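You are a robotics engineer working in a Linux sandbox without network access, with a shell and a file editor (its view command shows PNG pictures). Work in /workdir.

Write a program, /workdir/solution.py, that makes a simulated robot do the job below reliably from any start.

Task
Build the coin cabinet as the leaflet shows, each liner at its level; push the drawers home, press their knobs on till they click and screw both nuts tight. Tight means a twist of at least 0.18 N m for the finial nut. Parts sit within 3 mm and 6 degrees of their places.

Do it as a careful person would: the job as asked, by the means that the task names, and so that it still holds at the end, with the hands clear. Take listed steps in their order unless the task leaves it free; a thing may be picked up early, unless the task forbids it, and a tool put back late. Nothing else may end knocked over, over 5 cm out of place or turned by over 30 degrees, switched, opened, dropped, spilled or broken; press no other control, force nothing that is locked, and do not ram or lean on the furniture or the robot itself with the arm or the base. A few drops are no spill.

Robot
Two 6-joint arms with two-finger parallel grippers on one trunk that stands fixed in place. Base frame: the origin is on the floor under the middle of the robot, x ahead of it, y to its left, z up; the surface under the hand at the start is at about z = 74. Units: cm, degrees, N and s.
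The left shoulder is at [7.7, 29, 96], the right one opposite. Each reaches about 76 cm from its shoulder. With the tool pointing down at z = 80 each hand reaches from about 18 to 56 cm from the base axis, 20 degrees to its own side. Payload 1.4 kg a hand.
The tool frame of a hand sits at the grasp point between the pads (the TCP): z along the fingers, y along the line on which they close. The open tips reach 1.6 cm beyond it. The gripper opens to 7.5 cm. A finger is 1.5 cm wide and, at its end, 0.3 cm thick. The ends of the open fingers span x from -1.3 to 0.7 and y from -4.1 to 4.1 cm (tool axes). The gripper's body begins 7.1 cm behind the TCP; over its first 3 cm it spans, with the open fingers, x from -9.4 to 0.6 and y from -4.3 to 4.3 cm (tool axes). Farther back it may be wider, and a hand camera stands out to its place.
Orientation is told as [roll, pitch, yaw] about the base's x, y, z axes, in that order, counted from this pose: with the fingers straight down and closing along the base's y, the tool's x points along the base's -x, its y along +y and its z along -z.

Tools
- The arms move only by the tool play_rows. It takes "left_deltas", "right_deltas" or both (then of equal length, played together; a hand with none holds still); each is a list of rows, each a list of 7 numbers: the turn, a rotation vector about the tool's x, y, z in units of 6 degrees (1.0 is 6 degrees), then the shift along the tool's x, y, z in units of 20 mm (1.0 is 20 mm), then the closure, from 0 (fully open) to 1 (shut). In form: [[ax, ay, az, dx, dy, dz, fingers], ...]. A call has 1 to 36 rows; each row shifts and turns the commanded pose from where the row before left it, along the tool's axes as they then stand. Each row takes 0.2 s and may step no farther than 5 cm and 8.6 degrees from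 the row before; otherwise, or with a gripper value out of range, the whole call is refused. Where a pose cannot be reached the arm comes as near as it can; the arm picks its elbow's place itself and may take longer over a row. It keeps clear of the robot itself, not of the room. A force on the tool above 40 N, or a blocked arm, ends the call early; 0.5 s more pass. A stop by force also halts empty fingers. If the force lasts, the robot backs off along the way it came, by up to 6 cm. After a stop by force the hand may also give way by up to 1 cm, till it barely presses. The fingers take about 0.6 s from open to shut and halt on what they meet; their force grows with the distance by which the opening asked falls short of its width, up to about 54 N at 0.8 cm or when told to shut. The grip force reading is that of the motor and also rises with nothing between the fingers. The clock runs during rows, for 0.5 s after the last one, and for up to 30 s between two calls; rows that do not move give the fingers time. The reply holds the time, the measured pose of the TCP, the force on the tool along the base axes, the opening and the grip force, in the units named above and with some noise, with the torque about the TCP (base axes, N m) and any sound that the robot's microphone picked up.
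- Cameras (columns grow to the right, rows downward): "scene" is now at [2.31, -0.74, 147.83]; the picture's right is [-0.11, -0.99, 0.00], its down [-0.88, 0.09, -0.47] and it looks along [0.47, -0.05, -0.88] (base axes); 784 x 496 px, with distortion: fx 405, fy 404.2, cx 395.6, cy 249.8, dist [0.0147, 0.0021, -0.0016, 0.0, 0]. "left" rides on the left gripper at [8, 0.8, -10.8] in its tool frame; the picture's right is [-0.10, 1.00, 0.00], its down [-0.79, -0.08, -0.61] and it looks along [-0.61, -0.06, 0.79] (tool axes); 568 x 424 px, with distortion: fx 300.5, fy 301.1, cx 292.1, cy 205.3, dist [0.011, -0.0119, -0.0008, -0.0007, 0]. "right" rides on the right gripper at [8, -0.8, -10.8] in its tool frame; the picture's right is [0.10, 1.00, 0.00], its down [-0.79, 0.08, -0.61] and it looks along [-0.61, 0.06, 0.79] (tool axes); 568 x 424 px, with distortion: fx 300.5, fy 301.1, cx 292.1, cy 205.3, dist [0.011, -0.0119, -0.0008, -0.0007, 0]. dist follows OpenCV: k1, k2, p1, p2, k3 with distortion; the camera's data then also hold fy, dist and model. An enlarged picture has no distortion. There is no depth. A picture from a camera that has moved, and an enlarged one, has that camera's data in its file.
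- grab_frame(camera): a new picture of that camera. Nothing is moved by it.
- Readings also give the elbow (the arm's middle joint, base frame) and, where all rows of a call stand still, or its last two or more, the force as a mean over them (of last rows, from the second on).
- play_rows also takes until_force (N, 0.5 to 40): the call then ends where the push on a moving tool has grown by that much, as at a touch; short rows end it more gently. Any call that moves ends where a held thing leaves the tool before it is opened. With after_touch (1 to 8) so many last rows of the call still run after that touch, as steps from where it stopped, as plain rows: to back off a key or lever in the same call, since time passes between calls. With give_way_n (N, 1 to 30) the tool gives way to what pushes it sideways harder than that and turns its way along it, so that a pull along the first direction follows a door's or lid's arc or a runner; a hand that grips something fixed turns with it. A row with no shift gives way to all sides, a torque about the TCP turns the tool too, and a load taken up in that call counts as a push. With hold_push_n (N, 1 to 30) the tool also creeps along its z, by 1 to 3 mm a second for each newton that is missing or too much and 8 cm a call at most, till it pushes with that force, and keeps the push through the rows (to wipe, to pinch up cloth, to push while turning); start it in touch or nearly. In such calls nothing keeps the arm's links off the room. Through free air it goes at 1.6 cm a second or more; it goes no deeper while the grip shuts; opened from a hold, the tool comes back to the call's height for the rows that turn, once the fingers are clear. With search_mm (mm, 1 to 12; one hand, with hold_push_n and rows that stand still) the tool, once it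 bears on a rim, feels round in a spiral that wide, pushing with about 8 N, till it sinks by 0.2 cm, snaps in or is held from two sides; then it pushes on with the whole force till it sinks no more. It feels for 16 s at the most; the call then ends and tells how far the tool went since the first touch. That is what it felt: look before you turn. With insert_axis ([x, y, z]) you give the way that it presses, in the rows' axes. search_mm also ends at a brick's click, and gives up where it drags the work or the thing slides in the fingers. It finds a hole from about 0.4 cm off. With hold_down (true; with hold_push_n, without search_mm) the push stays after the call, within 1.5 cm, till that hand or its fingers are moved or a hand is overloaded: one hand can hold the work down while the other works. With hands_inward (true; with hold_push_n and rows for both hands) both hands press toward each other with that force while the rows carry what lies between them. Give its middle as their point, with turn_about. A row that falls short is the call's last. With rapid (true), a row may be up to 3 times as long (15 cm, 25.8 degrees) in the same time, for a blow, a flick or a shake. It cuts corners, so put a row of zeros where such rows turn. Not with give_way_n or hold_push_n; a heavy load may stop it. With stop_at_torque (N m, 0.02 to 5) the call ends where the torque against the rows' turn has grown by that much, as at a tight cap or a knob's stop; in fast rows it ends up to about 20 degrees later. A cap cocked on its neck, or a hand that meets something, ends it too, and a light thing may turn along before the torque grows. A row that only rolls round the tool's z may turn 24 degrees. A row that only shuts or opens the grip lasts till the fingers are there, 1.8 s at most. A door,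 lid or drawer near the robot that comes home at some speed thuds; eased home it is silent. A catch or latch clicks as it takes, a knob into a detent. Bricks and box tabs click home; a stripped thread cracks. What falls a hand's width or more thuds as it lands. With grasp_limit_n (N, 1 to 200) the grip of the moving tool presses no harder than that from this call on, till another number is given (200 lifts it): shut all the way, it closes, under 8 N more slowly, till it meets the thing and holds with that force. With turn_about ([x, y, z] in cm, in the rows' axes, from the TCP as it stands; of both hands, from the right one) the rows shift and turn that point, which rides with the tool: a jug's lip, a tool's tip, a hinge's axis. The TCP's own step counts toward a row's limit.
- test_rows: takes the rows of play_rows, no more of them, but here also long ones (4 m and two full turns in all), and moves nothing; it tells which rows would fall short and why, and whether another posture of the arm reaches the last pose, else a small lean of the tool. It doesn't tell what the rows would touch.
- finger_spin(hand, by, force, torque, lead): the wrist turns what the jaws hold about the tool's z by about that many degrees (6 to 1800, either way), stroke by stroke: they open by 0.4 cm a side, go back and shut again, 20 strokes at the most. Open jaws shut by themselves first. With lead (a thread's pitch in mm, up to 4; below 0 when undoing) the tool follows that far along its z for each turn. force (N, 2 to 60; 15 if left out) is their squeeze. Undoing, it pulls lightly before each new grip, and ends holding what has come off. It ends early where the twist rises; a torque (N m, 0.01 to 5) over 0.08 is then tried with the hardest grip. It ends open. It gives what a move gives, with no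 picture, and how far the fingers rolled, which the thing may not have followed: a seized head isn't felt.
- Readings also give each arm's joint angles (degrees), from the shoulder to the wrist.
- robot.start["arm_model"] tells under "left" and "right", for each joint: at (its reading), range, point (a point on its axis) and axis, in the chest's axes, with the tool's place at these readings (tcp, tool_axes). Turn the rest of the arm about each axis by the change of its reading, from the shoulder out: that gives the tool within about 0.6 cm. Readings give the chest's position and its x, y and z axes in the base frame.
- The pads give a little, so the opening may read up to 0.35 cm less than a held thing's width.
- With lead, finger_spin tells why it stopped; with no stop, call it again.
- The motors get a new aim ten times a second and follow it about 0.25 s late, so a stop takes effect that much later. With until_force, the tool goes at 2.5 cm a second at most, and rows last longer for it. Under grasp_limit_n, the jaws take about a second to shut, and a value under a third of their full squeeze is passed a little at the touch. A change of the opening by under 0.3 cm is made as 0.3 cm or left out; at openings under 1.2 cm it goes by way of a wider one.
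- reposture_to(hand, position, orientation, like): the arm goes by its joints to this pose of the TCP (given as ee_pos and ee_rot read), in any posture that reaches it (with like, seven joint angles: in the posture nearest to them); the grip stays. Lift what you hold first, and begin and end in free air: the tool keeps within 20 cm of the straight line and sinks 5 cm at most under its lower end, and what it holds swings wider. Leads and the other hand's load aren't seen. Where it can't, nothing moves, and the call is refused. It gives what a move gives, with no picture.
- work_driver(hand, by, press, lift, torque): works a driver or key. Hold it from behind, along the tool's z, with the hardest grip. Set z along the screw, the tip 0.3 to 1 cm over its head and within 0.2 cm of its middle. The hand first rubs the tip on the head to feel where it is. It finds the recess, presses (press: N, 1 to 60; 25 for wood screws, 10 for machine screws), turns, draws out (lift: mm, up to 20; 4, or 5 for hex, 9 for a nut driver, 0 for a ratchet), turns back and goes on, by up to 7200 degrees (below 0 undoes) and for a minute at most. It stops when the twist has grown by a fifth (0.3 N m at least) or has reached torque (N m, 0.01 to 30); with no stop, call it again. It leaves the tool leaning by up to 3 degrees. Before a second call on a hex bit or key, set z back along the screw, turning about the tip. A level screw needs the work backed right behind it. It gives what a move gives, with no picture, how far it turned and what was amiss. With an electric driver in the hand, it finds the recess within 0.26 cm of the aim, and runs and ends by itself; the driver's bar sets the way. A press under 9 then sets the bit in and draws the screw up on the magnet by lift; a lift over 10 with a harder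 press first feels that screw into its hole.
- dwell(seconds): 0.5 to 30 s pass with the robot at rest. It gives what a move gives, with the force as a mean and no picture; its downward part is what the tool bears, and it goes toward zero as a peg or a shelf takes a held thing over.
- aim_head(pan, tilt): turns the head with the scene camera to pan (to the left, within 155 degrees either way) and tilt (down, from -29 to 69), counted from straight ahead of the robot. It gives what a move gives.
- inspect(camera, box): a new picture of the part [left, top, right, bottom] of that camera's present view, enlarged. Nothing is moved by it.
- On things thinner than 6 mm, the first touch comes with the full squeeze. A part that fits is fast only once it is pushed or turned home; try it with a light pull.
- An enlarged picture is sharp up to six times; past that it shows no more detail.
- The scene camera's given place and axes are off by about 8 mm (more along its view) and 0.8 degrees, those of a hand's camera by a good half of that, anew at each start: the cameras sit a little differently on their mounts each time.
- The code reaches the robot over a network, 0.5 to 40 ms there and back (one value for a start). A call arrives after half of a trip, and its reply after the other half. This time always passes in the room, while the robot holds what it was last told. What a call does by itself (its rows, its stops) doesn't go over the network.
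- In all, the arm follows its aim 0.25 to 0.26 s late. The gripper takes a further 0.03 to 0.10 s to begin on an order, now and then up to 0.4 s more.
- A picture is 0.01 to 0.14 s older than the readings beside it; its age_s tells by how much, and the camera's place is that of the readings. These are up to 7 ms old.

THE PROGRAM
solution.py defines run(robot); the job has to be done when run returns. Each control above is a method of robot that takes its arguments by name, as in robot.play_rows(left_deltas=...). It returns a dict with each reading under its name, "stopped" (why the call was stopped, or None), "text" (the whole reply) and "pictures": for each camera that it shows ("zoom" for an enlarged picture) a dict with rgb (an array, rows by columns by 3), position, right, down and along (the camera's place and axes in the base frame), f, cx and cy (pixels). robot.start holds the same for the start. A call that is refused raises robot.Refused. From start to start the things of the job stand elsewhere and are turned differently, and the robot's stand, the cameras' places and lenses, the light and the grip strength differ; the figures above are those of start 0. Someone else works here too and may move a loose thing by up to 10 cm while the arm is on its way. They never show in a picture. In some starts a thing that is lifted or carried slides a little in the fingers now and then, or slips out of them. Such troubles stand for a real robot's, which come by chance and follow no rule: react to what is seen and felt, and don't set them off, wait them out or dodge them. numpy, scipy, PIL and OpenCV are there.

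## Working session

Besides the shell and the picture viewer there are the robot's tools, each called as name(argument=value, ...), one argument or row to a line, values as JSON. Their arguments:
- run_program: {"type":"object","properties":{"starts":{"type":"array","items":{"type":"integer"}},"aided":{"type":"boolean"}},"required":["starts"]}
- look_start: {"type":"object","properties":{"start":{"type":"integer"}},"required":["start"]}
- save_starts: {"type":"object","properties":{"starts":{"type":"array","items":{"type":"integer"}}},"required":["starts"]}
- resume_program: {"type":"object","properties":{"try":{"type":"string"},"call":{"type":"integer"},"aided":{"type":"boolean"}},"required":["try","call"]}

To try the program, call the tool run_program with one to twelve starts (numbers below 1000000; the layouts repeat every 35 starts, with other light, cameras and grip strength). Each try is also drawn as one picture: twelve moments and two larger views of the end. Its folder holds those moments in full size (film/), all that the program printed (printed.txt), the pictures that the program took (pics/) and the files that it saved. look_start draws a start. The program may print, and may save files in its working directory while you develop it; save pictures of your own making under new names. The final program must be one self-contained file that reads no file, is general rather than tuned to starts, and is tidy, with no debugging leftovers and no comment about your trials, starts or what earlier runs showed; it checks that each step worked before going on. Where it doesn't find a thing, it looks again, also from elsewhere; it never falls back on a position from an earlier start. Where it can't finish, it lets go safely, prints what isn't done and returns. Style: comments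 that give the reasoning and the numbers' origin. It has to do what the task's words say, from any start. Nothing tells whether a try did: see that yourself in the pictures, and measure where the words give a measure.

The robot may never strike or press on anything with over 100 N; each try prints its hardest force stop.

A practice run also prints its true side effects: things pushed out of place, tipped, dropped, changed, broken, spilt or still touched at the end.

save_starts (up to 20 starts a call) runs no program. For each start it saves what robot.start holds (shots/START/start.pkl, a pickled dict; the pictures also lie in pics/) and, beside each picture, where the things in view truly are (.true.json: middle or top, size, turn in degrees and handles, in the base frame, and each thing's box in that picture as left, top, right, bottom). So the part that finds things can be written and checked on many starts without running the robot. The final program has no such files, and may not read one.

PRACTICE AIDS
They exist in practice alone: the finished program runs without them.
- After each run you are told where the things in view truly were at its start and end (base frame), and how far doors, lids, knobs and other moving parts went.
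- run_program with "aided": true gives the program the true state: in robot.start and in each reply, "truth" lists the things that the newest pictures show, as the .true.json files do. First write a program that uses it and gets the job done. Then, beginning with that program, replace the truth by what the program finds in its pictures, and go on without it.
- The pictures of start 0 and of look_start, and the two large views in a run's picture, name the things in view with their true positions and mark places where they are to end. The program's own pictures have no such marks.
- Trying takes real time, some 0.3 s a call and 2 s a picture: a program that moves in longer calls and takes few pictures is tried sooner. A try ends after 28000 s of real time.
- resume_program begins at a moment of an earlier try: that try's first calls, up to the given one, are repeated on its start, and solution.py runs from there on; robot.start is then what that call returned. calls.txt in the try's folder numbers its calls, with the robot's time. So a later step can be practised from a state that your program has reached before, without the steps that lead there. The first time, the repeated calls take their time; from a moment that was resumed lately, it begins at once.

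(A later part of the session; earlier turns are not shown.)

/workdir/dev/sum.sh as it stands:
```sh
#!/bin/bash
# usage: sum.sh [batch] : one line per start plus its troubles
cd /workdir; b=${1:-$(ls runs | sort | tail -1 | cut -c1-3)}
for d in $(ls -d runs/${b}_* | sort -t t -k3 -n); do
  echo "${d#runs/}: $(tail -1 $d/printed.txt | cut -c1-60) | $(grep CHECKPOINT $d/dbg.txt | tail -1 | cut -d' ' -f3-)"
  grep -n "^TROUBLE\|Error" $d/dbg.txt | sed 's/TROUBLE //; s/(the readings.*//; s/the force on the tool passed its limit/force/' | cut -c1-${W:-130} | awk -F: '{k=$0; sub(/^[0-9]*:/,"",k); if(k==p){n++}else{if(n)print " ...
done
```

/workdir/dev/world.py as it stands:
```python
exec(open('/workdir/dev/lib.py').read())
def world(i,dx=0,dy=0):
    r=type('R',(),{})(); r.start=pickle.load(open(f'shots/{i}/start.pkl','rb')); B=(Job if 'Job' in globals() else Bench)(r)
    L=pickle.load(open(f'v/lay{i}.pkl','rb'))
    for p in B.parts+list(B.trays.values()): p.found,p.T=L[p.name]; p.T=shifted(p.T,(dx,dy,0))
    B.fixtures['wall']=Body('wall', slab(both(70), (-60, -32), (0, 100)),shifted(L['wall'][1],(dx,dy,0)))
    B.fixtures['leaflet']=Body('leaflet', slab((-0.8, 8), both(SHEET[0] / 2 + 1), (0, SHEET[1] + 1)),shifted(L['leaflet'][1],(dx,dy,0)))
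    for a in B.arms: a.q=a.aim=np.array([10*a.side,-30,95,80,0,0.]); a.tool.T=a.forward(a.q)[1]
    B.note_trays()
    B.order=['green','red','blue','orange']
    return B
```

```bash
cd /workdir; sed -n 261,520p src/j_hands.py
```

```text
    def watch(self, arm, point, subjects=(), postures=(), distances=(7, 11, 16)):
        """Bring the free hand's camera to where it sees the point from another side than the head does.

        The subjects should show round the point, and the other arm needs room at each of its postures.
        """
        turns = [rot(EZ, azimuth) @ rot(EY, 90 + dip) @ rot(EZ, roll)
                 for azimuth in range(-120, 121, 15) for dip in (10, 30, 50, 70) for roll in range(0, 360, 45)]
        # These places in the tool's frame show in the free half of the picture, well beyond the fingertips.
        T = np.array([pose(point, R) @ pose((0.45 * (d - 7), 0, -d)) for R in turns for d in distances])
        q, slack = arm.backward(T)
        eyes = at_many(T, arm.camera.T[:3, 3])
        sine = np.linalg.norm(np.cross(unit(point - eyes), unit(point - self.head.T[:3, 3])), axis=1)
        score = sine - 0.02 * np.linalg.norm(point - eyes, axis=1) - 0.0005 * np.abs(q - arm.q).sum(1) - 0.5 * arm.unlucky(q)
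        order = [k for k in np.argsort(-score) if slack[k] > 8 and sine[k] > 0.5][:400]
        worker, here = arm.other, arm.other.q
        for worker.q in [*postures, here]:
            worker.tool.T = worker.forward(worker.q)[1]
            order = [k for k, room in zip(order, arm.room(q[order], self.obstacles(), FULL_OPENING)) if room > 1.25] if order else []
        centres, radii = worker.balls()
        marks = [at(s.world, s.shape.outline(at(inv(s.world), self.head.T[:3, 3]))[0]) for s in subjects]
        marks = [m[np.argsort(np.linalg.norm(m - point, axis=1))[:300:6]] for m in marks]

        def shown(eye, points):
            rays = unit(points - eye)
            along = np.clip((centres - eye) @ rays.T, 0, np.linalg.norm(points - eye, axis=1))
            cut = (np.linalg.norm(eye + along[..., None] * rays - centres[:, None], axis=2) < radii[:, None]).any(0)
            return np.mean(~cut & ~hidden(points, eye, self.things()))

        order = sorted(order[:90], key=lambda k: -score[k] - 0.4 * sum(math.log(shown(eyes[k], m) + 0.02) for m in marks))
        arm.open_to(FULL_OPENING)
        for k in order[:3]:
            log(' watch', arm.name, 'from', eyes[k] - point, 'sine %.2f' % sine[k], [round(shown(eyes[k], m), 2) for m in marks])  #DBG
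            if self.travel(arm, q[k], must=False):
                return True
        return False

    def nose(self, part, seat, twin):
        """The corners of the end that goes in first, in the part's frame."""
        return part.shape.corners[np.argsort(part.shape.corners @ (twin[:3, :3].T @ seat.out))[:4]]

    def see_held(self, arms, seat, points):
        """Measure the held part against its hosts, with a close look at these points of it. Returns whether it was seen."""
        self.check_grip(arms[0])
        part = arms[0].held
        around = at(part.world, corners(points.min(0) - 2, points.max(0) + 2))
        return (self.look(arms, {**seat.hosts, part: IN_HAND}, around, around if isinstance(part.shape, Turned) else None)
                or self.measure(arms, {**{host: 9 * doubt for host, doubt in seat.hosts.items()}, part: SLID}))

    def line_up(self, arms, seat, twin, within):
        """Hold the part just clear of its seat and square to it, by sight."""
        arm, part = arms[0], arms[0].held
        for _ in range(4):
            # A part can be set down by feel alone.
            if not self.see_held(arms, seat, self.nose(part, seat, twin)) and seat.gates:
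                raise Trouble(f'the {part.name} or its place is not seen')
            goal, points = seat.pose(seat.hover, twin) @ inv(part.T), at(part.T, self.nose(part, seat, twin))
            miss = arm.miss(goal, points)
            log('  line up: miss %.2f' % miss, gap(part.world, seat.pose(seat.hover, twin)) * (1, 1, 1, 57, 57, 57))  #DBG
            arm.settle(goal, points, within, 3)
            if miss < 3 * within:
                break

    def astray(self, arm, seat, twin):
        """How far the held part's nose lies beside its way in, at the worst corner."""
        part = arm.held
        return arm.miss(seat.pose(seat.depth(part), twin) @ inv(part.T), at(part.T, self.nose(part, seat, twin)))

    def step(self, arm, seat, twin, stride, steer):
        """Move the held part in by the stride and take out the share steer of its sideways error."""
        part = arm.held
        now = seat.depth(part)
        here, *ahead = arm.reach([seat.pose(d, twin) @ inv(part.T) for d in spaced(now, now - stride, 1)])
        arm.play(arm.paced(arm.aim + ahead - here + steer * (here - arm.q), 4))
        log('   step %.2f -> %.2f astray %.2f' % (stride, seat.depth(part), self.astray(arm, seat, twin)), gap(inv(seat.where()) @ part.world, inv(seat.where()) @ seat.pose(seat.depth(part), twin)) * (1, 1, 1, 57, 57, 57), 'lag', (arm.aim - arm.q).round(1), 'F', arm.force)  #DBG
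        self.check_grip(arm)
        return now - seat.depth(part)

    def feed(self, arm, seat, twin, depth, stride, steer, patience):
        """Move the held part in to the depth. Returns False if something stops it.

        patience is by how many cm the part may fall behind its steps; 0.1 cm is 2 to 3 N downward.
        Sideways the arm is softer, and both the steps and the patience grow with that.
        """
        owed, scale = 0.0, np.clip(arm.softness(seat.outward(), arm.tool.T[:3, 3]) / 0.1, 1, 3)
        while (left := seat.depth(arm.held) - depth) > 0.04:
            asked = min(stride * math.sqrt(scale), left + 0.02 + owed)
            owed = max(0, owed + asked - self.step(arm, seat, twin, asked, steer))
            if owed > patience * scale:
                return False
        return True

    def wiggle(self, arm, seat, twin, radius):
        """Rub the part round on what stops it, in three widening turns, until it sinks in."""
        part = arm.held
        now = seat.depth(part)
        nose = at(part.world, self.nose(part, seat, twin).mean(0))
        push = arm.lead(-2.5 * seat.outward(), nose)
        # The arm is stiff upward, so a level seat gets half the radius that way.
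        sideways = seat.where()[:3, 1]
        across = np.cross(seat.outward(), sideways) * (1, 1, 0.5)
        for shares in np.linspace(0, 1, 36).reshape(3, 12):
            poses = []
            for share in shares:
                angle, r = 6 * np.pi * share, radius * (0.4 + 0.6 * share)
                T = seat.where() @ pose(now * seat.out, rot(seat.out, 3 * r * math.sin(1.6 * angle))) @ twin @ inv(part.T)
                poses.append(shifted(T, r * (math.cos(angle) * across + math.sin(angle) * sideways)))
            # While the joints keep moving, their friction cancels out: the spiral needs no lead but the push.
            arm.play(arm.reach(poses) + push)
            log('   wiggle %.2f: %.2f' % (radius, seat.depth(part)), gap(inv(seat.where()) @ part.world, inv(seat.where()) @ seat.pose(seat.depth(part), twin)) * (1, 1, 1, 57, 57, 57), 'lag', (arm.aim - arm.q).round(1), 'F', arm.force)  #DBG
            if now - seat.depth(part) > 0.15:
                break
        arm.play(arm.paced([arm.reach(seat.pose(seat.depth(part), twin) @ inv(part.T)) + push], 4))

    def pass_gate(self, arm, seat, twin, gate, steer):
        """Ease the part through a place where it has to fit. Returns whether it went through."""
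        beyond = max(gate - 0.6, gate / 2)
        for radius in (0.6, 0.9, 1.2, None):
            if self.feed(arm, seat, twin, beyond, 0.17, steer, 0.3 if radius == 0.6 else 0.4):
                return True
            if radius:
                self.wiggle(arm, seat, twin, radius)
        return False

    def feed_in(self, arm, seat, stop):
        """Take the part from its hover through the gates and home. Returns whether it got there."""
        part, twin = arm.held, stop.twin
        first = max(seat.gates, default=0)
        # The joints take up their play on the way down; the last errors go just above the first gate.
        self.feed(arm, seat, twin, first + 0.3, 0.25, 0.7, 1.2)
        for _ in range(5 * bool(seat.gates)):
            if self.astray(arm, seat, twin) > 0.08 and seat.depth(part) > first + 0.05:
                self.step(arm, seat, twin, 0.02, 0.7)
        for gate in seat.gates:
            if gate < first and not self.feed(arm, seat, twin, gate + 0.25, 0.8, 0.2, 0.7):
                return False
            if not self.pass_gate(arm, seat, twin, gate, 0.3 if gate == first else 0):
                return False
        self.feed(arm, seat, twin, stop.short + 0.3, 0.8, 0.3 * bool(seat.sink), 0.7)
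        # A part that goes all the way is fed on until it bears on its seat.
        self.feed(arm, seat, twin, stop.short or -0.6, 0.17, 0, 0.25)
        if seat.depth(part) > stop.short + 0.3:
            return False
        if seat.sink:
            rest = seat.rest(seat.depth(part))
            self.feed(arm, Seat(lambda: rest), twin, 0, 0.25, 0, 0.6)
        return True

    def let_go(self, arm, host):
        part = arm.held
        arm.relax()
        part.attach(host)
        arm.held = None
        arm.open_to(self.best_opening(arm, part, arm.tool.T, arm.grip))
        arm.slide(drawn_back(arm.tool.T, arm.grip.back + 0.3))

    def looks_home(self, arms, seat, stop):
        """A host that slid away under the push would have felt the same as a part that went in."""
        part = arms[0].held
        self.see_held(arms, seat, part.shape.corners)
        log('  fed in: off %.2f' % seat.off(part, stop.short))  #DBG
        return seat.off(part, stop.short) < 0.55

    def put(self, arm, seat, stop, host, finish=None):
        """Carry the held part to its seat, feed it in and let go. finish() fastens it or checks on it before that."""
        part, twin, arms = arm.held, stop.twin, [arm]
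        log('PUT', part.name, arm.name, seat.where()[:3, 3], stop.short)  #DBG
        self.travel(arm, arm.reach(seat.pose(seat.hover + 0.3, twin) @ inv(part.T)))
        if seat.gates:
            way = [seat.pose(d, twin) @ inv(part.T) for d in spaced(seat.hover, stop.short, 5)]
            mouth = at(seat.pose(seat.gates[0], twin), self.nose(part, seat, twin).mean(0))
            if self.watch(arm.other, mouth, [part, *seat.hosts], list(arm.reach(way + [drawn_back(way[-1], arm.grip.back)]))):
                arms.append(arm.other)
        for _ in range(4):
            self.line_up(arms, seat, twin, 0.12 if seat.gates else 0.3)
            arm.heard = ''
            # After a stop by force the part is drawn out as after any other failure, if it is still held.
            with contextlib.suppress(Trouble):
                if self.feed_in(arm, seat, stop) and (finish is None or finish(arms, seat, stop)):
                    break
            self.check_grip(arm)
            arm.relax()
            arm.slide(shifted(arm.tool.T, seat.outward() * (seat.hover + 0.3 - seat.depth(part))), 4)
        else:
            raise Trouble(f'the {part.name} does not go in')
        self.let_go(arm, host)
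        around = at(part.world, part.shape.corners)
        seen = self.look(arms, {**seat.hosts, part: spread(0.15, 1)}, around, around if isinstance(part.shape, Turned) else None)
        log(' placed', part.name, seen, 'off %.2f' % seat.off(part, stop.short), gap(inv(seat.where()) @ part.world, inv(seat.where()) @ seat.pose(stop.short, twin)) * (1, 1, 1, 57, 57, 57))  #DBG
        if not (seen and seat.takes(part)):
            raise Trouble(f'the {part.name} is not seen in its place')

    def find_in_seat(self, part, seat, host):
        """Look for a part that was let go or lost near its seat. Returns whether it is home there.

        One that has stuck on its way in counts as loose again.
        """
        arm = min(self.arms, key=lambda a: np.linalg.norm(a.base - seat.where()[:3, 3]))
        part.found, part.parent = True, host
        part.move_to(seat.rest(0))
        arms = [arm] * self.watch(arm, part.middle, [part])
        around = at(part.world, part.shape.corners)
        self.look(arms, seat.hosts or {self.plinth: NUDGED}, around, around if isinstance(part.shape, Turned) else None)
        doubt = spread(0.15 + 0.4 * np.abs(host.world[:3, :3].T @ seat.outward()), 2)
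        for depth in spaced(0, max(seat.gates), 1.2):
            part.move_to(seat.rest(depth))
            if self.measure(arms, {**seat.hosts, part: doubt}, SEEN):
                if seat.takes(part):
                    return True
                part.way_out = seat.outward() * (seat.hover - seat.depth(part))
                part.attach(None)
                return False
        part.attach(None)
        part.found = False
        return False

    def push(self, body, point, seat, beyond, doubt, finish=None):
        """Push the body into its seat, and try to by beyond, with the fingertips at this point of its front.

        finish() may press on from there.
        """
        def see():
            if not self.look([arm], {**seat.hosts, body: doubt}, at(body.world, body.shape.corners)):
                raise Trouble(f'the {body.name} is not seen')

        # The room is judged with the body at home and the fingers a little short of it.
        now, way_out = body.world, seat.outward() * (seat.depth(body) + 1)
        body.move_to(seat.where())
        try:
            arm, grip = best_grip(self.arms, [Stop(seat.pose(0.4, pose(point)), way_out)], pokes(), self.obstacles())
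        finally:
            body.move_to(now)
        poke = pose(point) @ grip.T
        self.park(arm.other)
        arm.heard = ''
        arm.open_to(0, grasp_limit_n=20)
        self.travel(arm, arm.reach(seat.pose(seat.depth(body) + 1.3, poke)))
        see()
        arm.settle(seat.pose(seat.depth(body) + 0.6, poke), within=0.2, tries=2)
        arm.slide(seat.pose(0.3, poke), 3)
        arm.settle(seat.pose(-beyond, poke), within=0.08, tries=4)
        log(' pushed', gap(arm.tool.T, seat.pose(0, poke)) * (1, 1, 1, 57, 57, 57), arm.force)  #DBG
        if finish:
            finish(arm)
        arm.relax()
        arm.slide(seat.pose(2.5, poke))
        body.move_to(seat.where())
        see()
```

```bash
cd /workdir; cat src/k_job.py
```

```text
# ---------------------------------------------------------------------------
# The job, in the leaflet's order
# ---------------------------------------------------------------------------
SITE_X = 40.0       # here both hands reach over the cabinet, and also in front of its lowest drawer
PANEL_X = 51.0      # as far out as this the fingers still close square on a panel that faces the robot
DRAGGED = spread((0.6, 0.6, 0.005), (0.03, 0.03, 2))        # the doubt in a tray that was slid along
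TIGHT = 0.3         # N m; 0.18 are asked for, and the pads slip on the knurl long before the thread could strip
SLIDING = spread((0.3, 0.08, 0.04), (0.3, 0.5, 0.7))        # the doubt in a drawer on its rails
LOOSE_FIT = spread((0.08, 0.08, 0.03), (0.4, 0.4, 0.7))     # the play of a part in its seat


class Job(Hands):
    def prepare(self):
        for arm in self.arms:
            self.park(arm)
        self.turn_head(0, 58)
        self.survey(self.overview())
        log('missing', [p.name for p in self.parts if not p.found], self.order)  #DBG
        if self.order is None:
            raise Trouble('the leaflet could not be read')
        for arm, tray in zip(self.arms, self.trays.values()):
            self.get_bearings(arm, tray)
            self.park(arm)
        self.look_around(self.parts)

    def look_around(self, wanted):
        """Search for the wanted parts that the head does not find with the hands' cameras, which see behind things."""
        for x, y in itertools.product((-6, 18), (-14, 14, -40, 40)):
            point = at(self.between, (x, y, 0))
            arm = self.left if y > 0 else self.right
            if not all(part.found for part in wanted) and not arm.held and self.watch(arm, point, distances=(20, 26)):
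                self.look([arm], {})
                overview = Overview([arm.view()])
                for part in wanted:
                    if not part.found and part.kind in FACES:
                        self.search(part, overview)
                self.search_brass(overview)
                log('looked around', x, y, [p.name for p in self.parts if not p.found])  #DBG
                self.park(arm)

    def in_cabinet(self, T):
        return lambda: self.plinth.world @ T

    def site(self):
        """The cabinet's place: midway between the trays, facing the robot and clear of the leaflet."""
        T = self.between
        x = min(SITE_X, self.fixtures['leaflet'].T[0, 3] - 12.5)
        return flat_pose(*at(T, (x - T[0, 3], 0, 0))[:2], TABLE_Z, yaw_of(T))

    def clear(self, zone, but=()):
        """Set the loose parts aside that lie in the zone."""
        for part in self.parts:
            if part.found and part.parent is None and part is not self.plinth and part not in but:
                balls = skin(part, np.eye(4))
                if clearance(balls[None, :, :3], balls[:, 3], [zone])[0] < 0:
                    log('CLEAR', part.name)  #DBG
                    spots = self.spots(part, [Body('site', slab((-18, 8), both(9.5), (0, 15)), self.site())])
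                    self.set_aside(part, spots)

    def set_plinth(self):
        site = self.site()
        self.clear(Body('site', slab(both(7.3), both(9.2), (0, 15)), site))
        for _ in range(5):
            for arm in self.arms:
                self.park(arm)
            seen = self.orient_plinth()
            distance, angle = apart(self.plinth.T, site)[0], wrap(yaw_of(self.plinth.T) - yaw_of(site))
            log('plinth', seen, distance, angle)  #DBG
            if seen and distance < 1.5 and abs(angle) < 5:
                return
            if not seen and abs(angle) > 90:
                self.plinth.T = self.plinth.T @ flat_pose(0, 0, 0, 180)
            # More than a quarter turn would cross the hands, so a larger one is made in two goes.
            self.carry_plinth(site @ flat_pose(0, 0, 0, angle / 2 if seen and abs(angle) > 105 else 0), 12.5)
        raise Trouble('the plinth does not face the front')

    def turned_site(self):
        """The hand rolls by 118 degrees at most. For its camera to pass over the cabinet when it brings a
        knob, the front has to be turned by some 60 degrees from the line to the right shoulder."""
        T = shifted(self.site(), 1.5 * EX)
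        x, y, _ = T[:3, 3] - self.right.base
        return flat_pose(*T[:3, 3], math.degrees(math.atan2(y, x)) - 63)

    def turn_cabinet(self):
        site = self.turned_site()
        # The lowest drawer will need the room in front.
        zone = slab(both(7.6), both(9.5), (0, 15))
        zone.solid((-17, 0), both(6.3), (PLINTH_HEIGHT, 15))
        self.clear(Body('site', zone, site))
        for _ in range(2):
            distance, angle = apart(self.plinth.T, site)
            log('cabinet', distance, angle)  #DBG
            if distance < 2.5 and angle < 6:
                return
            for arm in self.arms:
                self.park(arm)
            self.carry_plinth(site, ROD_TIP - 0.6)

    def fit_part(self, part, seat, host, finish=None):
        # After a mishap the part may well be in its seat.
        if (part.parent is host or not part.found) and self.find_in_seat(part, seat, host):
            return
        if not part.found:
            for arm in self.arms:
                self.park(arm)
            self.survey(self.overview())
            self.look_around([part])
        if not part.found:
            raise Trouble(f'the {part.name} is not found')
        arm, stop = self.fetch(part, seat)
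        self.put(arm, seat, stop, host, finish or self.looks_home)

    def fit_side(self, side, y):
        seat = Seat(self.in_cabinet(pose((0, y, SIDE_FOOT))), {self.plinth: NUDGED},
                    (ROD_TIP - SIDE_FOOT, PLINTH_HEIGHT - SIDE_FOOT))
        self.fit_part(side, seat, self.plinth)

    def between_sides(self, x, z):
        """The pose at the height z of the cabinet, midway between the sides as they truly stand."""
        def where():
            left, right = (at(side.T, (x, 0, z - SIDE_FOOT)) for side in self.sides)
            return self.plinth.world @ flat_pose(*(left + right)[:2] / 2, z, math.degrees(math.atan2(right[0] - left[0], 2 * ROD_Y)))
        return where

    def carcass(self):
        return {self.plinth: NUDGED, **dict.fromkeys(self.sides, LOOSE_FIT)}

    def fit_back(self):
        mouth = self.between_sides(4.81, TOP_FOOT)
        drop = TOP_FOOT - PLINTH_HEIGHT
        self.fit_part(self.back, Seat(lambda: mouth() @ pose((0, 0, -drop)), self.carcass(), (drop, drop - 0.53)), self.plinth)

    def fit_liner(self, liner, drawer):
        self.fit_part(liner, Seat(lambda: drawer.world @ pose(LINER_SEAT), {drawer: NUDGED}, (DRAWER_WALL - LINER_SEAT[2],)), drawer)

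    def fit_drawer(self, drawer, level):
        # It goes in half a centimetre high, to clear the rails' ends, and is let go where the hand has room.
        shorts = (1.5, 2.5, 3.3) if level > PLINTH_HEIGHT else (1.5, 2.5, 3.5, 4.5)
        self.fit_part(drawer, Seat(self.between_sides(DRAWER_FRONT, level + 0.5), self.carcass(), (DRAWER_LENGTH,),
                                   -EX, shorts, sink=0.5), self.plinth)

    def push_home(self, drawer, level):
        """Push on the drawer's front, or on its knob, until it is flush with the sides."""
        seat = Seat(self.between_sides(DRAWER_FRONT, level), self.carcass(), out=-EX)
        knob = next((k for k in self.knobs if k.parent is drawer), None)
        for beyond in (0.1, 0.3, 0.6, None):
            log('push home', seat.depth(drawer))  #DBG
            # 0.3 cm are allowed; the cameras are good to 0.1 cm.
            if seat.depth(drawer) < (0.2 if knob else 0.14) and (knob is None or knob.clicked):
                return
            if beyond is None:
                raise Trouble(f'{drawer.name} does not go home' if knob is None or knob.clicked else f'{knob.name} does not click')
            point = at(knob.T, KNOB_LENGTH * EZ) if knob else (0, 0, KNOB_HOLE)
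            finish = (lambda arm: self.press(arm, knob, seat)) if knob and not knob.clicked else None
            self.push(drawer, point, seat, beyond, SLIDING, finish)

    def choose(self, parts, i, seat):
        """Of alike parts, bring the one that is easiest to get to the seat to the place i in their list."""
        scores = {}
        for k in range(i, len(parts)):
            if parts[i].found and parts[i].parent is None and parts[k].found and max(scores.values(), default=-9) < -2:
                move = self.plan(parts[k], seat.stops(parts[k].kind), lambda: self.spots(parts[k]))
                scores[k] = move.score if move else -np.inf
        k = max(scores, key=scores.get, default=i)
        log('choose', scores)  #DBG
        parts[i], parts[k] = parts[k], parts[i]
        return parts[i]

    def fit_knob(self, i):
        def finish(arms, seat, stop):
            # The drawer and the grip give, so a pin beside the hole feels much like one in it.
            self.see_held(arms, seat, knob.shape.corners)
            log('  pin: depth %.2f astray %.2f' % (seat.depth(knob), self.astray(arms[0], seat, stop.twin)))  #DBG
            if seat.depth(knob) > 0.7 * PIN_LENGTH:
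                return False
            # With its pin in the hole a knob would draw the drawer out. So it is let go, clicked or not.
            self.press(arms[0], knob, seat)
            return True

        drawer = self.drawers[i]
        seat = Seat(lambda: drawer.world @ pose((0, 0, KNOB_HOLE), rot(EY, -90)),
                    {self.plinth: NUDGED, drawer: LOOSE_FIT}, (PIN_LENGTH,), air=0.6)
        knob = self.choose(self.knobs, i, seat)
        if not knob.clicked:
            self.fit_part(knob, seat, drawer, finish)
        self.push_home(drawer, DRAWER_LEVELS[i])

    def press(self, arm, knob, seat):
        """Press on the knob harder and harder, until it snaps in or the cabinet gives way."""
        point, start = knob.middle, arm.tool.T
        for force in range(4, 25, 2):
            if 'snap' in arm.heard or apart(arm.tool.T, start)[0] > 1.0:
                break
            # The cabinet would tip at about 0.6 N m; pressing down as well, 12 cm from its rear edge, keeps it standing.
            down = max(0, force * (point[2] - TABLE_Z) - 60) / 12
            arm.play(arm.paced([arm.q + arm.lead(-force * seat.outward() - down * EZ, point)], 3))
            log('  press', force, gap(inv(seat.where()) @ arm.tool.T, inv(seat.where()) @ start) * (1, 1, 1, 57, 57, 57), arm.force, arm.heard)  #DBG
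        knob.clicked = 'snap' in arm.heard

    def fit_top(self):
        self.fit_part(self.top, Seat(self.in_cabinet(pose((0, 0, TOP_FOOT))), {self.plinth: NUDGED}, (ROD_TIP - TOP_FOOT,)),
                      self.plinth)

    def fit_nut(self, i, y):
        rest = TOP_FOOT + TOP_THICKNESS + NUT_RUN
        seat = Seat(self.in_cabinet(pose((0, y, rest))), {self.plinth: NUDGED, self.top: LOOSE_FIT}, (ROD_TIP - rest,), air=0.7)
        self.fit_part(self.choose(self.nuts, i, seat), seat, self.plinth)

    def longest_stroke(self, nut):
        """By how many degrees the nut can be turned in one stroke at most, and the arm and the grip that begin it."""
        strokes = []
        for arm, T in itertools.product(self.arms, spinners()):
            poses = np.array([flat_pose(0, 0, 0, -angle) @ T for angle in range(0, 720, 6)])
            q, slack = arm.backward(nut.world @ poses)
            good = (slack > 4) & (arm.room(q, self.obstacles(nut), NUT_WIDTH + 1.8, wary=False) > 0.2)
            good[1:] &= np.abs(np.diff(q, axis=0)).max(1) < 20
            strokes += [(6 * good[k:].argmin() - 6, arm, Grip(poses[k], NUT_WIDTH, 0, 3.3)) for k in range(60)]
        return max(strokes, key=lambda stroke: stroke[0])

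    def screw_tight(self, nut):
        """Run the nut down with a light grip until it bears, then tighten it slowly with the hardest."""
        def hold(angle):
            return nut.world @ flat_pose(0, 0, -NUT_PITCH * angle / 360, -angle) @ grip.T

        span, arm, grip = self.longest_stroke(nut)
        log('SCREW', arm.name, span)  #DBG
        if span < 45:
            raise Trouble(f'no hand can turn the {nut.name}')
        self.park(arm.other)
        self.close_on(arm, nut, grip, lambda: hold(0), 20)
        home, bears = TOP_FOOT + TOP_THICKNESS, False
        for _ in range(int(NUT_RUN / NUT_PITCH * 360 / span) + 8):
            angles = spaced(0, min(span, 70), 2) if bears else spaced(0, span, 8)
            felt = arm.twist(arm.reach([hold(angle) for angle in angles]), TIGHT if bears else TIGHT / 2)
            turned = wrap(-yaw_of(arm.tool.T @ inv(hold(0))) - 120) + 120
            log('  stroke', round(turned), felt, arm.torque, gap(arm.tool.T, hold(turned))[:3], arm.opening, 'z %.2f' % (nut.T[2, 3] - home))  #DBG
            arm.open_to(NUT_WIDTH + 1.6)
            nut.T[2, 3] = home if felt else max(home, nut.T[2, 3] - NUT_PITCH * turned / 360)
            if bears and felt:
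                break
            bears = felt
            arm.play(arm.reach([hold(angle) for angle in spaced(turned, 0, 8)]))
            # Each grip pulls the soft arm's aim a little aside, which would add up.
            arm.aim = arm.q
            arm.settle(hold(0), within=0.1, tries=4)
            self.pinch(arm, nut, grip, 200 if bears else 20)
        else:
            raise Trouble(f'the {nut.name} does not get tight')
        arm.slide(drawn_back(arm.tool.T, grip.back))
        around = at(nut.world, nut.shape.corners)
        seen = self.look([arm], {self.top: LOOSE_FIT, nut: spread((0.03, 0.03, 0.3), 0.3)}, around, around)
        log('  nut', seen, nut.T[:3, 3] - (0, 0, home))  #DBG
        if not seen or nut.T[2, 3] > home + 0.4:
            raise Trouble(f'the {nut.name} is not down on the top')

    def fit_board(self):
        seat = Seat(lambda: self.top.world @ pose((4.78, 0, 0.3)), {self.plinth: NUDGED, self.top: LOOSE_FIT}, (TOP_THICKNESS - 0.3,))
        self.fit_part(self.board, seat, self.top)

    @contextlib.contextmanager
    def loaded(self, tray):
        """Within this block, what stands on the tray moves with it."""
        riders = [p for p in self.parts if p.found and p.parent is None
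                  and np.all(np.abs(at(inv(tray.T), p.middle)[:2]) < tray.shape.hi[0, :2])]
        for part in riders:
            part.attach(tray)
        try:
            yield
        finally:
            for part in riders:
                part.attach(None)

    def draw_near(self, tray, panel):
        """The fingers cannot close square on a panel at the far end of the reach, and askew it would jam
        in its slot. So its tray is first drawn nearer, by the panel."""
        for _ in range(3):
            distance = panel.T[0, 3] - PANEL_X
            log('DRAW', distance)  #DBG
            if distance < 1.5 or abs(at(inv(tray.T), panel.middle)[0] - 15.2) > 1:
                return
            # The soft arm stays about a centimetre behind.
            pull = -(distance + 1) * tray.T[:3, 0]
            arm, grip = best_grip(self.arms, [Stop(panel.T, pull)], hooks(panel.kind), self.obstacles(panel))
            self.park(arm.other)
            self.close_on(arm, panel, grip, lambda: panel.T @ grip.T, 12)
            before = arm.tool.T[:3, 3]
            arm.slide(shifted(arm.tool.T, pull), 2.5)
            arm.relax()
            with self.loaded(tray):
                tray.T = shifted(tray.T, (arm.tool.T[:3, 3] - before) * (1, 1, 0))
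                arm.open_to(grip.width + 2)
                arm.slide(drawn_back(arm.tool.T, 3.5))
                if not self.look([arm], {tray: DRAGGED}, at(tray.T, tray.shape.corners)):
                    raise Trouble(f'the {tray.name} is not seen')

    def put_back(self, tray):
        """Push a tray that was drawn near back to its place, by the holder of the panel."""
        point = (14.38, 0, 2.3) if tray.kind == 'left tray' else (14.3, -5.6, 1.4)
        for _ in range(3):
            distance = (self.homes[tray] - tray.T)[:3, 3] @ tray.T[:3, 0]
            log('tray off', gap(tray.T, self.homes[tray]) * (1, 1, 1, 57, 57, 57))  #DBG
            if distance < 1.5:
                return
            home = tray.T @ pose((distance, 0, 0))
            with self.loaded(tray):
                self.push(tray, point, Seat(lambda: home, out=-EX), 0, DRAGGED)

    def steps(self):
        steps = [('survey', self.prepare), ('plinth', self.set_plinth),
                 ('draw left', lambda: self.draw_near(self.trays['left tray'], self.back)),
                 ('left side', lambda: self.fit_side(self.sides[0], ROD_Y)),
                 ('right side', lambda: self.fit_side(self.sides[1], -ROD_Y)),
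                 ('back', self.fit_back), ('left tray', lambda: self.put_back(self.trays['left tray'])),
                 ('turn', self.turn_cabinet)]
        for i, (drawer, level) in enumerate(zip(self.drawers, DRAWER_LEVELS)):
            steps += [(f'liner {i + 1}', lambda i=i, d=drawer: self.fit_liner(self.liners[self.order[i]], d)),
                      (f'drawer {i + 1}', lambda d=drawer, z=level: self.fit_drawer(d, z)),
                      (f'push {i + 1}', lambda d=drawer, z=level: self.push_home(d, z))]
        steps += [(f'knob {i + 1}', lambda i=i: self.fit_knob(i)) for i in range(4)]
        tray = self.trays['right tray']
        steps += [('top', self.fit_top), ('draw right', lambda: self.draw_near(tray, self.board))]
        for i, y in enumerate(both(ROD_Y)):
            steps += [(f'nut {i + 1}', lambda i=i, y=y: self.fit_nut(i, y)),
                      (f'screw {i + 1}', lambda i=i: self.screw_tight(self.nuts[i]))]
        steps += [('board', self.fit_board), ('right tray', lambda: self.put_back(tray)), ('check', self.check_drawers)]
        return steps

    def check_drawers(self):
        """The work on the cabinet may have shaken a drawer out."""
        for arm in self.arms:
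            self.park(arm)
        front = at(self.plinth.T, corners((DRAWER_FRONT - 2, -7, 0), (DRAWER_FRONT, 7, TOP_FOOT)))
        arms = [self.right] * self.watch(self.right, front.mean(0), self.drawers, distances=(11, 16))
        if not self.look(arms, {**self.carcass(), **dict.fromkeys(self.drawers, SLIDING)}, front):
            raise Trouble('the drawers are not seen')
        for drawer, level in zip(self.drawers, DRAWER_LEVELS):
            self.push_home(drawer, level)

    def stand_by(self, arm):
        """Take a hand out of the head's view. What it holds stays upright."""
        if not arm.held:
            # The fingers may still be round something.
            arm.open_to(min(FULL_OPENING, arm.opening + 1.4))
            if arm.room(arm.q[None], self.obstacles(), arm.opening, wary=False)[0] < 1:
                with contextlib.suppress(Trouble):
                    arm.slide(drawn_back(arm.tool.T, 3.3))
            return self.park(arm)
        q, slack = arm.backward(np.array([pose((x, arm.side * y, z), rot(EZ, yaw) @ arm.tool.T[:3, :3]) for x, y, z, yaw
                                          in itertools.product((24, 30, 36), (28, 36), (100, 105), range(0, 360, 20))]))
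        for k in np.argsort(np.abs(q - arm.q) @ JOINT_REACH + 1000 * (slack < 3))[:3]:
            if slack[k] >= 3 and self.travel(arm, q[k], must=False):
                return None

    def unload(self, arm):
        """Set down what the hand holds, if there is a place for it."""
        if arm.held and (spot := self.best_stop(arm, self.spots(arm.held))):
            self.set_down(arm, spot)

    def recover(self, failures):
        """Free the hands and take stock, since things may have slipped or been moved."""
        for arm in self.arms:
            arm.relax()
            if arm.held:
                with contextlib.suppress(Trouble):
                    self.check_grip(arm)
            # A fresh grip may do better, but the thin panels would not stand on their own.
            if failures > 1 and arm.held and arm.held.kind not in ('back', 'board'):
                self.unload(arm)
        for arm in sorted(self.arms, key=lambda a: a.held is not None):
            self.stand_by(arm)
        if self.between is not None:
            self.survey(self.overview())

    def attempt(self, name, step):
        """Try a step up to five times. Returns whether it was done."""
        for arm in self.arms:
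            arm.taboos = []
        for failures in range(5):
            try:
                if failures:
                    self.recover(failures)
                step()
                return True
            except (Trouble, self.robot.Refused, ValueError) as trouble:
                print(f'{name}: {trouble}')
                for arm in self.arms:
                    arm.taboos.append(arm.q)
                log('TROUBLE', name, trouble, '' if isinstance(trouble, Trouble) else traceback.format_exc())  #DBG
        return False

    def finish(self):
        """Leave the hands empty and clear, and the trays in their places."""
        for action, things in ((self.unload, self.arms), (self.put_back, self.homes), (self.stand_by, self.arms)):
            for thing in things:
                with contextlib.suppress(Trouble, self.robot.Refused):
                    action(thing)
```

```bash
cd /workdir; dev/sum.sh 042; ls runs/042_start5 | head -30; ls runs/042_start5/pics | head -40; cat runs/042_start5/pics/010_zoom.json; df -h . | tail -1; du -sh runs
```

```text
042_start1: not done: knob 4 | end call 1382 real 1975 t 1741.9
   1060:knob 3 the knob 1 is not seen in its place 
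   1173:knob 4 the knob 3 is not where it was 
     +1
   1310:knob 4 the fingers missed the knob 3 
     +1
   1389:knob 4 the knob 3 is not seen in its place 
042_start2: not done: liner 1 | end call 326 real 478 t 345.4
   308:liner 1 no hand can bring the green liner to its place 
     +4
042_start3: not done: knob 4 | end call 1315 real 1901 t 1620.1
   574:liner 3 the blue liner is not where it was 
   933:knob 1 the knob 3 is not seen in its place 
     +1
   1183:knob 4 no hand can bring the knob 1 to its place 
     +4
042_start4: not done: knob 4 | end call 1268 real 1714 t 1522.7
   1125:knob 4 the knob 1 is not where it was 
     +3
   1194:knob 4 no hand can bring the knob 1 to its place 
042_start5: not done: back | end call 317 real 470 t 358.9
   342:back the back is not where it was 
     +4
042_start6: not done: knob 1 | end call 873 real 1277 t 1086.6
   803:knob 1 no hand can bring the knob 1 to its place 
     +4
042_start7: all done | end call 1565 real 2261 t 2139.8
   333:liner 1 the green liner is not where it was 
   983:knob 2 the knob 1 is not seen in its place 
042_start8: all done | end call 1509 real 2240 t 2083.0
   193:right side the left arm cannot reach there 
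   1010:knob 3 the knob 1 is not seen in its place 
   1196:screw 1 the left arm cannot reach there 
042_start9: not done: back | end call 330 real 563 t 380.0
   255:right side the left arm has no free way 
     +1
   377:back no hand can bring the back to its place 
     +4
042_start10: not done: nut 2 | end call 1753 real 2297 t 2305.9
   1313:nut 2 the left arm stopped in row 5 (left hand): the held thing left the tool; the commanded pose is now the measured one 
   1403:nut 2 the nut 1 is not found 
     +3
calls.txt
ck_back.pkl
ck_draw_left.pkl
ck_end.pkl
ck_left_side.pkl
ck_plinth.pkl
ck_right_side.pkl
ck_survey.pkl
dbg.txt
film
film.png
pics
printed.txt
s
solution.py
000_left.json
000_left.png
000_right.json
000_right.png
000_scene.json
000_scene.png
004_scene.json
004_scene.png
006_scene.json
006_scene.png
007_scene.json
007_scene.png
008_zoom.json
008_zoom.png
009_zoom.json
009_zoom.png
010_zoom.json
010_zoom.png
011_zoom.json
011_zoom.png
012_zoom.json
012_zoom.png
013_zoom.json
013_zoom.png
014_zoom.json
014_zoom.png
015_zoom.json
015_zoom.png
016_zoom.json
016_zoom.png
017_zoom.json
017_zoom.png
018_zoom.json
018_zoom.png
019_zoom.json
019_zoom.png
020_zoom.json
020_zoom.png
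024_left.json
024_left.png
{"position": [2.84, 0.0, 148.3], "right": [-0.0004, -1.0, 0.0], "down": [-0.8486, 0.0003, -0.5291], "along": [0.5291, -0.0002, -0.8486], "f": 1452.6, "cx": 1483.8, "cy": -137.3, "age_s": 0.027}/dev/vda        252G  5.8G   76G   8% /
4.0G	runs
```

```bash
cd /workdir; A=1 W=120 dev/l 042_start5 1 45; ls shots | wc -l; cat dev/dry.sh; cat dev/b1.py | head -80
```

```text
1 === CHECKPOINT survey call 0 real 3 t None
2 travel left 1 legs to [ 24.61 33.13 112.41] [ 10. -30. 95. 80. 0. 0.] lag [ 0.63 -0.25 -0.04 0.39 -0.37 0.68]
3 travel right 1 legs to [ 24.56 -33.15 112.41] [-10. -30. 95. 80. 0. 0.] lag [-0.48 0.01 -0.23 0.53 0.15 -0.07]
4 calibrated [-0. 0. 3.06 0.35 0.09 0. ]
5 calibrated [-0. 0. 2.05 0.29 -0.33 0. ]
6    spot right tray [ 43.26 -34.62 74. ] 0 0.92 378 False
7    spot right tray [ 39.66 -34.61 74. ] 0 0.7 314 False
8    spot right tray [ 39.54 -34.6 74. ] 0 0.7 311 False
9    spot right tray [ 43.22 -34.61 74. ] 0 0.93 385 False
10    spot right tray [ 44.01 -34.62 73.99] -1 0.82 332 False
11    spot right tray [ 48.26 -34.64 74. ] 0 0.62 240 False
12    spot left tray [43.83 21.58 74.01] 0 0.74 335 False
13    spot left tray [46.26 21.54 74. ] 0 0.78 348 False
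14    spot left tray [39.49 21.59 74. ] 0 0.71 334 False
15    spot left tray [43.9 19.93 74.01] -1 0.63 284 False
16    spot left tray [43.86 22.06 73.99] 0 0.66 304 False
17    spot left tray [46.24 21.99 73.99] -1 0.72 321 False
18    spot green liner [ 42.25 -25.02 74.8 ] 0 0.93 652 False
19    spot green liner [ 42.25 -25.02 74.8 ] 180 0.92 615 False
20    spot green liner [ 31.42 -24.9 74.82] -1 0.98 655 False
21    spot green liner [ 31.33 -37.97 74.81] 0 0.6 349 False
22    spot red liner [ 31.45 -24.96 74.8 ] 0 0.91 612 False
23    spot red liner [ 31.45 -24.96 74.8 ] 180 0.9 610 False
24    spot red liner [ 42.26 -25.02 74.79] 0 0.92 645 True
25    spot red liner [ 42.25 -25.02 74.79] 180 0.9 637 True
26    spot blue liner [ 42.13 -38.03 74.79] 0 0.95 704 False
27    spot blue liner [ 42.13 -38.03 74.79] 180 0.94 697 False
28    spot blue liner [ 31.33 -37.96 74.81] 0 0.8 500 False
29    spot blue liner [ 42.26 -24.86 74.79] 0 0.61 396 True
30    spot orange liner [ 31.33 -37.97 74.81] 0 0.99 643 False
31    spot orange liner [ 31.33 -37.97 74.81] 180 0.99 644 False
32    spot orange liner [ 42.25 -24.28 74.8 ] 0 0.48 331 True
33    spot orange liner [ 42.12 -37.84 74.79] 0 0.61 428 True
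34    spot top [ 54.41 -27.69 75.57] 0 0.99 1092 False
35    spot plinth [53. -4.15 74.06] 1 0.97 1212 False
36    spot plinth [53. -4.15 74.06] -179 0.98 1169 False
37    spot plinth [55.54 -4.06 73.99] 1 0.56 711 False
38    spot plinth [34.29 30.35 74.24] 89 0.45 481 False
39    spot left side [56.17 12.68 74.78] -91 0.52 912 False
40    spot left side [56.02 12.97 74.79] 91 0.61 276 False
41    spot left side [56.3 30.77 74.82] -91 0.51 916 False
42    spot left side [55.71 30.81 74.79] 90 0.42 229 False
43    spot left side [54.14 12.61 74.78] 89 0.9 525 False
44    spot left side [54.28 30.81 74.82] 90 0.96 644 False
45    spot left side [46.13 2.57 74. ] 1 0.5 800 False
35
#!/bin/bash
cd /workdir; a=(); b=(); for i in "$@"; do if ((i%2)); then a+=($i); else b+=($i); fi; done
export OMP_NUM_THREADS=1 OPENBLAS_NUM_THREADS=1
python3 dev/b1.py ${a[@]} > v/o1.txt 2>&1 & python3 dev/b1.py ${b[@]} > v/o2.txt 2>&1; wait; cat v/o1.txt v/o2.txt | sort -n
# dry planning of the whole job
exec(open('/workdir/dev/world.py').read())
G=grip_table()
def dry(B):
    B.grips=G; out=[]
    B.drawers.sort(key=lambda d:(round(at(inv(B.between),d.T[:3,3])[0]/8),d.T[1,3]))
    def routes(p,m):
        a=m.arm; keep=p.T; r=''
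        def tr(T):
            q=a.backward(T)[0]; cargo=up=None
            if a.held: cargo=skin(p,a.tool.T); up=p.T[:3,2] if p.kind=='drawer' else None
            w=a.route(q,B.obstacles(a.tool),m.grip.width+.8,cargo,up); put(T); return '!' if w is None else "'"*max(0,len(w)-4)
        def put(T): a.q=a.backward(T)[0]; a.tool.T=a.forward(a.q)[1]
        S=m.start.T@m.grip.T; E=m.end.T@m.grip.T
        r+=tr(drawn_back(S,m.grip.back)).replace('!','?'); put(shifted(S,m.start.out+.3*EZ)); p.parent=a.tool; p.T=inv(m.grip.T); a.held=p
        r+=tr(shifted(E,m.end.out*(1+.3/np.linalg.norm(m.end.out)))); a.held=p.parent=None; p.T=m.end.T; put(drawn_back(E,m.grip.back+.3))
        r+=tr(a.forward(PARK*(a.side,1,1,1,1,1))[1]).replace('!','%'); p.T=keep
        return r
    def draw(tray,panel):
        d=panel.T[0,3]-PANEL_X
        if d<1.5: return
        try: best_grip(B.arms,[Stop(panel.T,-EX*(d+1))],hooks(panel.kind),B.obstacles(panel))
        except Trouble: out.append('NO HOOK')
        with B.loaded(tray): tray.T=shifted(tray.T,-EX*d)
    def back(tray):
        d=apart(tray.T,B.homes[tray])[0]
        with B.loaded(tray): tray.T=B.homes[tray]
        point = (14.38, 0, 2.3) if tray.kind == 'left tray' else (14.3, -5.6, 1.4)
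        try: d>1.5 and best_grip(B.arms,[Stop(tray.T@pose(point)@pose((-.4,0,0)),-EX*(d+1))],pokes(),B.obstacles())
        except Trouble: out.append('NO POKE')
    def place(p,T,host): p.parent=None; p.T=T; p.attach(host)
    def go(p,seat,host,*a):
        r=p.name[:1].upper()+':'
        for _ in range(3):
            ends=seat.stops(p.kind); m=B.plan(p,ends,lambda:B.spots(p)) if p.found else None
            if m is None: r+='NONE'; break
            r+=f'{m.arm.name[0]}{-m.score:.1f}'+routes(p,m)
            if m.end in ends: break
            p.T=m.end.T; r+='>'
        out.append(r); p.found=True; place(p,shifted(seat.where(),-seat.sink*EZ),host)
    def aside(p,spots):
        m=B.plan(p,spots,list); out.append('aside '+(f'{m.arm.name[0]}{-m.score:.1f}' if m else 'NONE'))
        if m: p.T=m.end.T
    def push(body,point,seat,*a):
        try: best_grip(B.arms,[Stop(seat.pose(.4,pose(point)),seat.outward()*5)],pokes(),B.obstacles())
        except Trouble: out.append('NO PUSH')
    B.fit_part=go; B.draw_near=draw; B.put_back=back; B.set_aside=aside
    B.push_home=lambda d,z: push(d,(0,0,1.3),Seat(B.between_sides(DRAWER_FRONT,z),out=-EX))
    def carry(goal,h):
        for arm in B.arms:
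            grips=[Grip(pose(R=rot(EZ,-arm.side*hd)@rot(EY,90+dip)),.5,0,3.3) for hd in range(10,81,10) for dip in (15,30,45)]
            try: best_grip([arm],[Stop(pose(at(T,(0,arm.side*ROD_Y,h))),3.5*EZ) for T in (B.plinth.T,goal)],grips,B.obstacles(B.plinth))
            except Trouble: out.append('NO CARRY')
        B.plinth.T=goal
    B.carry_plinth=carry; B.park=lambda a:None
    B.clear(Body('site', slab(both(7.3), both(9.2), (0, 15)), B.site())); B.plinth.T=B.site()
    for n,s in B.steps()[2:]:
        try: s()
        except Trouble as e: out.append('TROUBLE '+str(e))
    if not any(n=='top' for n,s in B.steps()):
        go(B.top,Seat(B.in_cabinet(pose((0,0,TOP_FOOT))),{},(2.5,)),B.plinth)
        draw(B.trays['right tray'],B.board)
        for n,y in zip(B.nuts,both(ROD_Y)): go(n,Seat(B.in_cabinet(pose((0,y,TOP_FOOT+1.17))),{},(1.4,)),B.plinth)
        go(B.board,Seat(B.in_cabinet(pose((4.78,0,TOP_FOOT+0.3))),{},(0.9,)),B.plinth); back(B.trays['right tray'])
    return ' '.join(out)
import sys
for i in map(int,sys.argv[1:]):
    t=time.time(); B=world(i); print(i,B.between[:2,3].round(),dry(B),'%.0fs'%(time.time()-t),flush=True)
```

```bash
cd /workdir; python3 -c "
import cv2,numpy as np
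a=[cv2.imread(f'runs/042_start{s}/pics/008_scene.png') if False else cv2.imread(f'runs/042_start{s}/pics/007_scene.png') for s in (5,9)]
cv2.imwrite('v/a.jpg',np.vstack([cv2.resize(i[130:430,100:700],None,fx=1.6,fy=1.6,interpolation=cv2.INTER_CUBIC) for i in a]),[1,90])"; head -12 runs/042_start5/calls.txt; cat dev/world.py
```

```text
1 3.6 s play_rows
2 5.8 s play_rows
3 5.8 s grab_frame
4 7.0 s aim_head
5 7.0 s grab_frame
6 7.0 s grab_frame
7 7.0 s inspect
8 7.0 s inspect
9 7.1 s inspect
10 7.1 s inspect
11 7.2 s inspect
12 7.2 s inspect
exec(open('/workdir/dev/lib.py').read())
def world(i,dx=0,dy=0):
    r=type('R',(),{})(); r.start=pickle.load(open(f'shots/{i}/start.pkl','rb')); B=(Job if 'Job' in globals() else Bench)(r)
    L=pickle.load(open(f'v/lay{i}.pkl','rb'))
    for p in B.parts+list(B.trays.values()): p.found,p.T=L[p.name]; p.T=shifted(p.T,(dx,dy,0))
    B.fixtures['wall']=Body('wall', slab(both(70), (-60, -32), (0, 100)),shifted(L['wall'][1],(dx,dy,0)))
    B.fixtures['leaflet']=Body('leaflet', slab((-0.8, 8), both(SHEET[0] / 2 + 1), (0, SHEET[1] + 1)),shifted(L['leaflet'][1],(dx,dy,0)))
    for a in B.arms: a.q=a.aim=np.array([10*a.side,-30,95,80,0,0.]); a.tool.T=a.forward(a.q)[1]
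    B.note_trays()
    B.order=['green','red','blue','orange']
    return B
```

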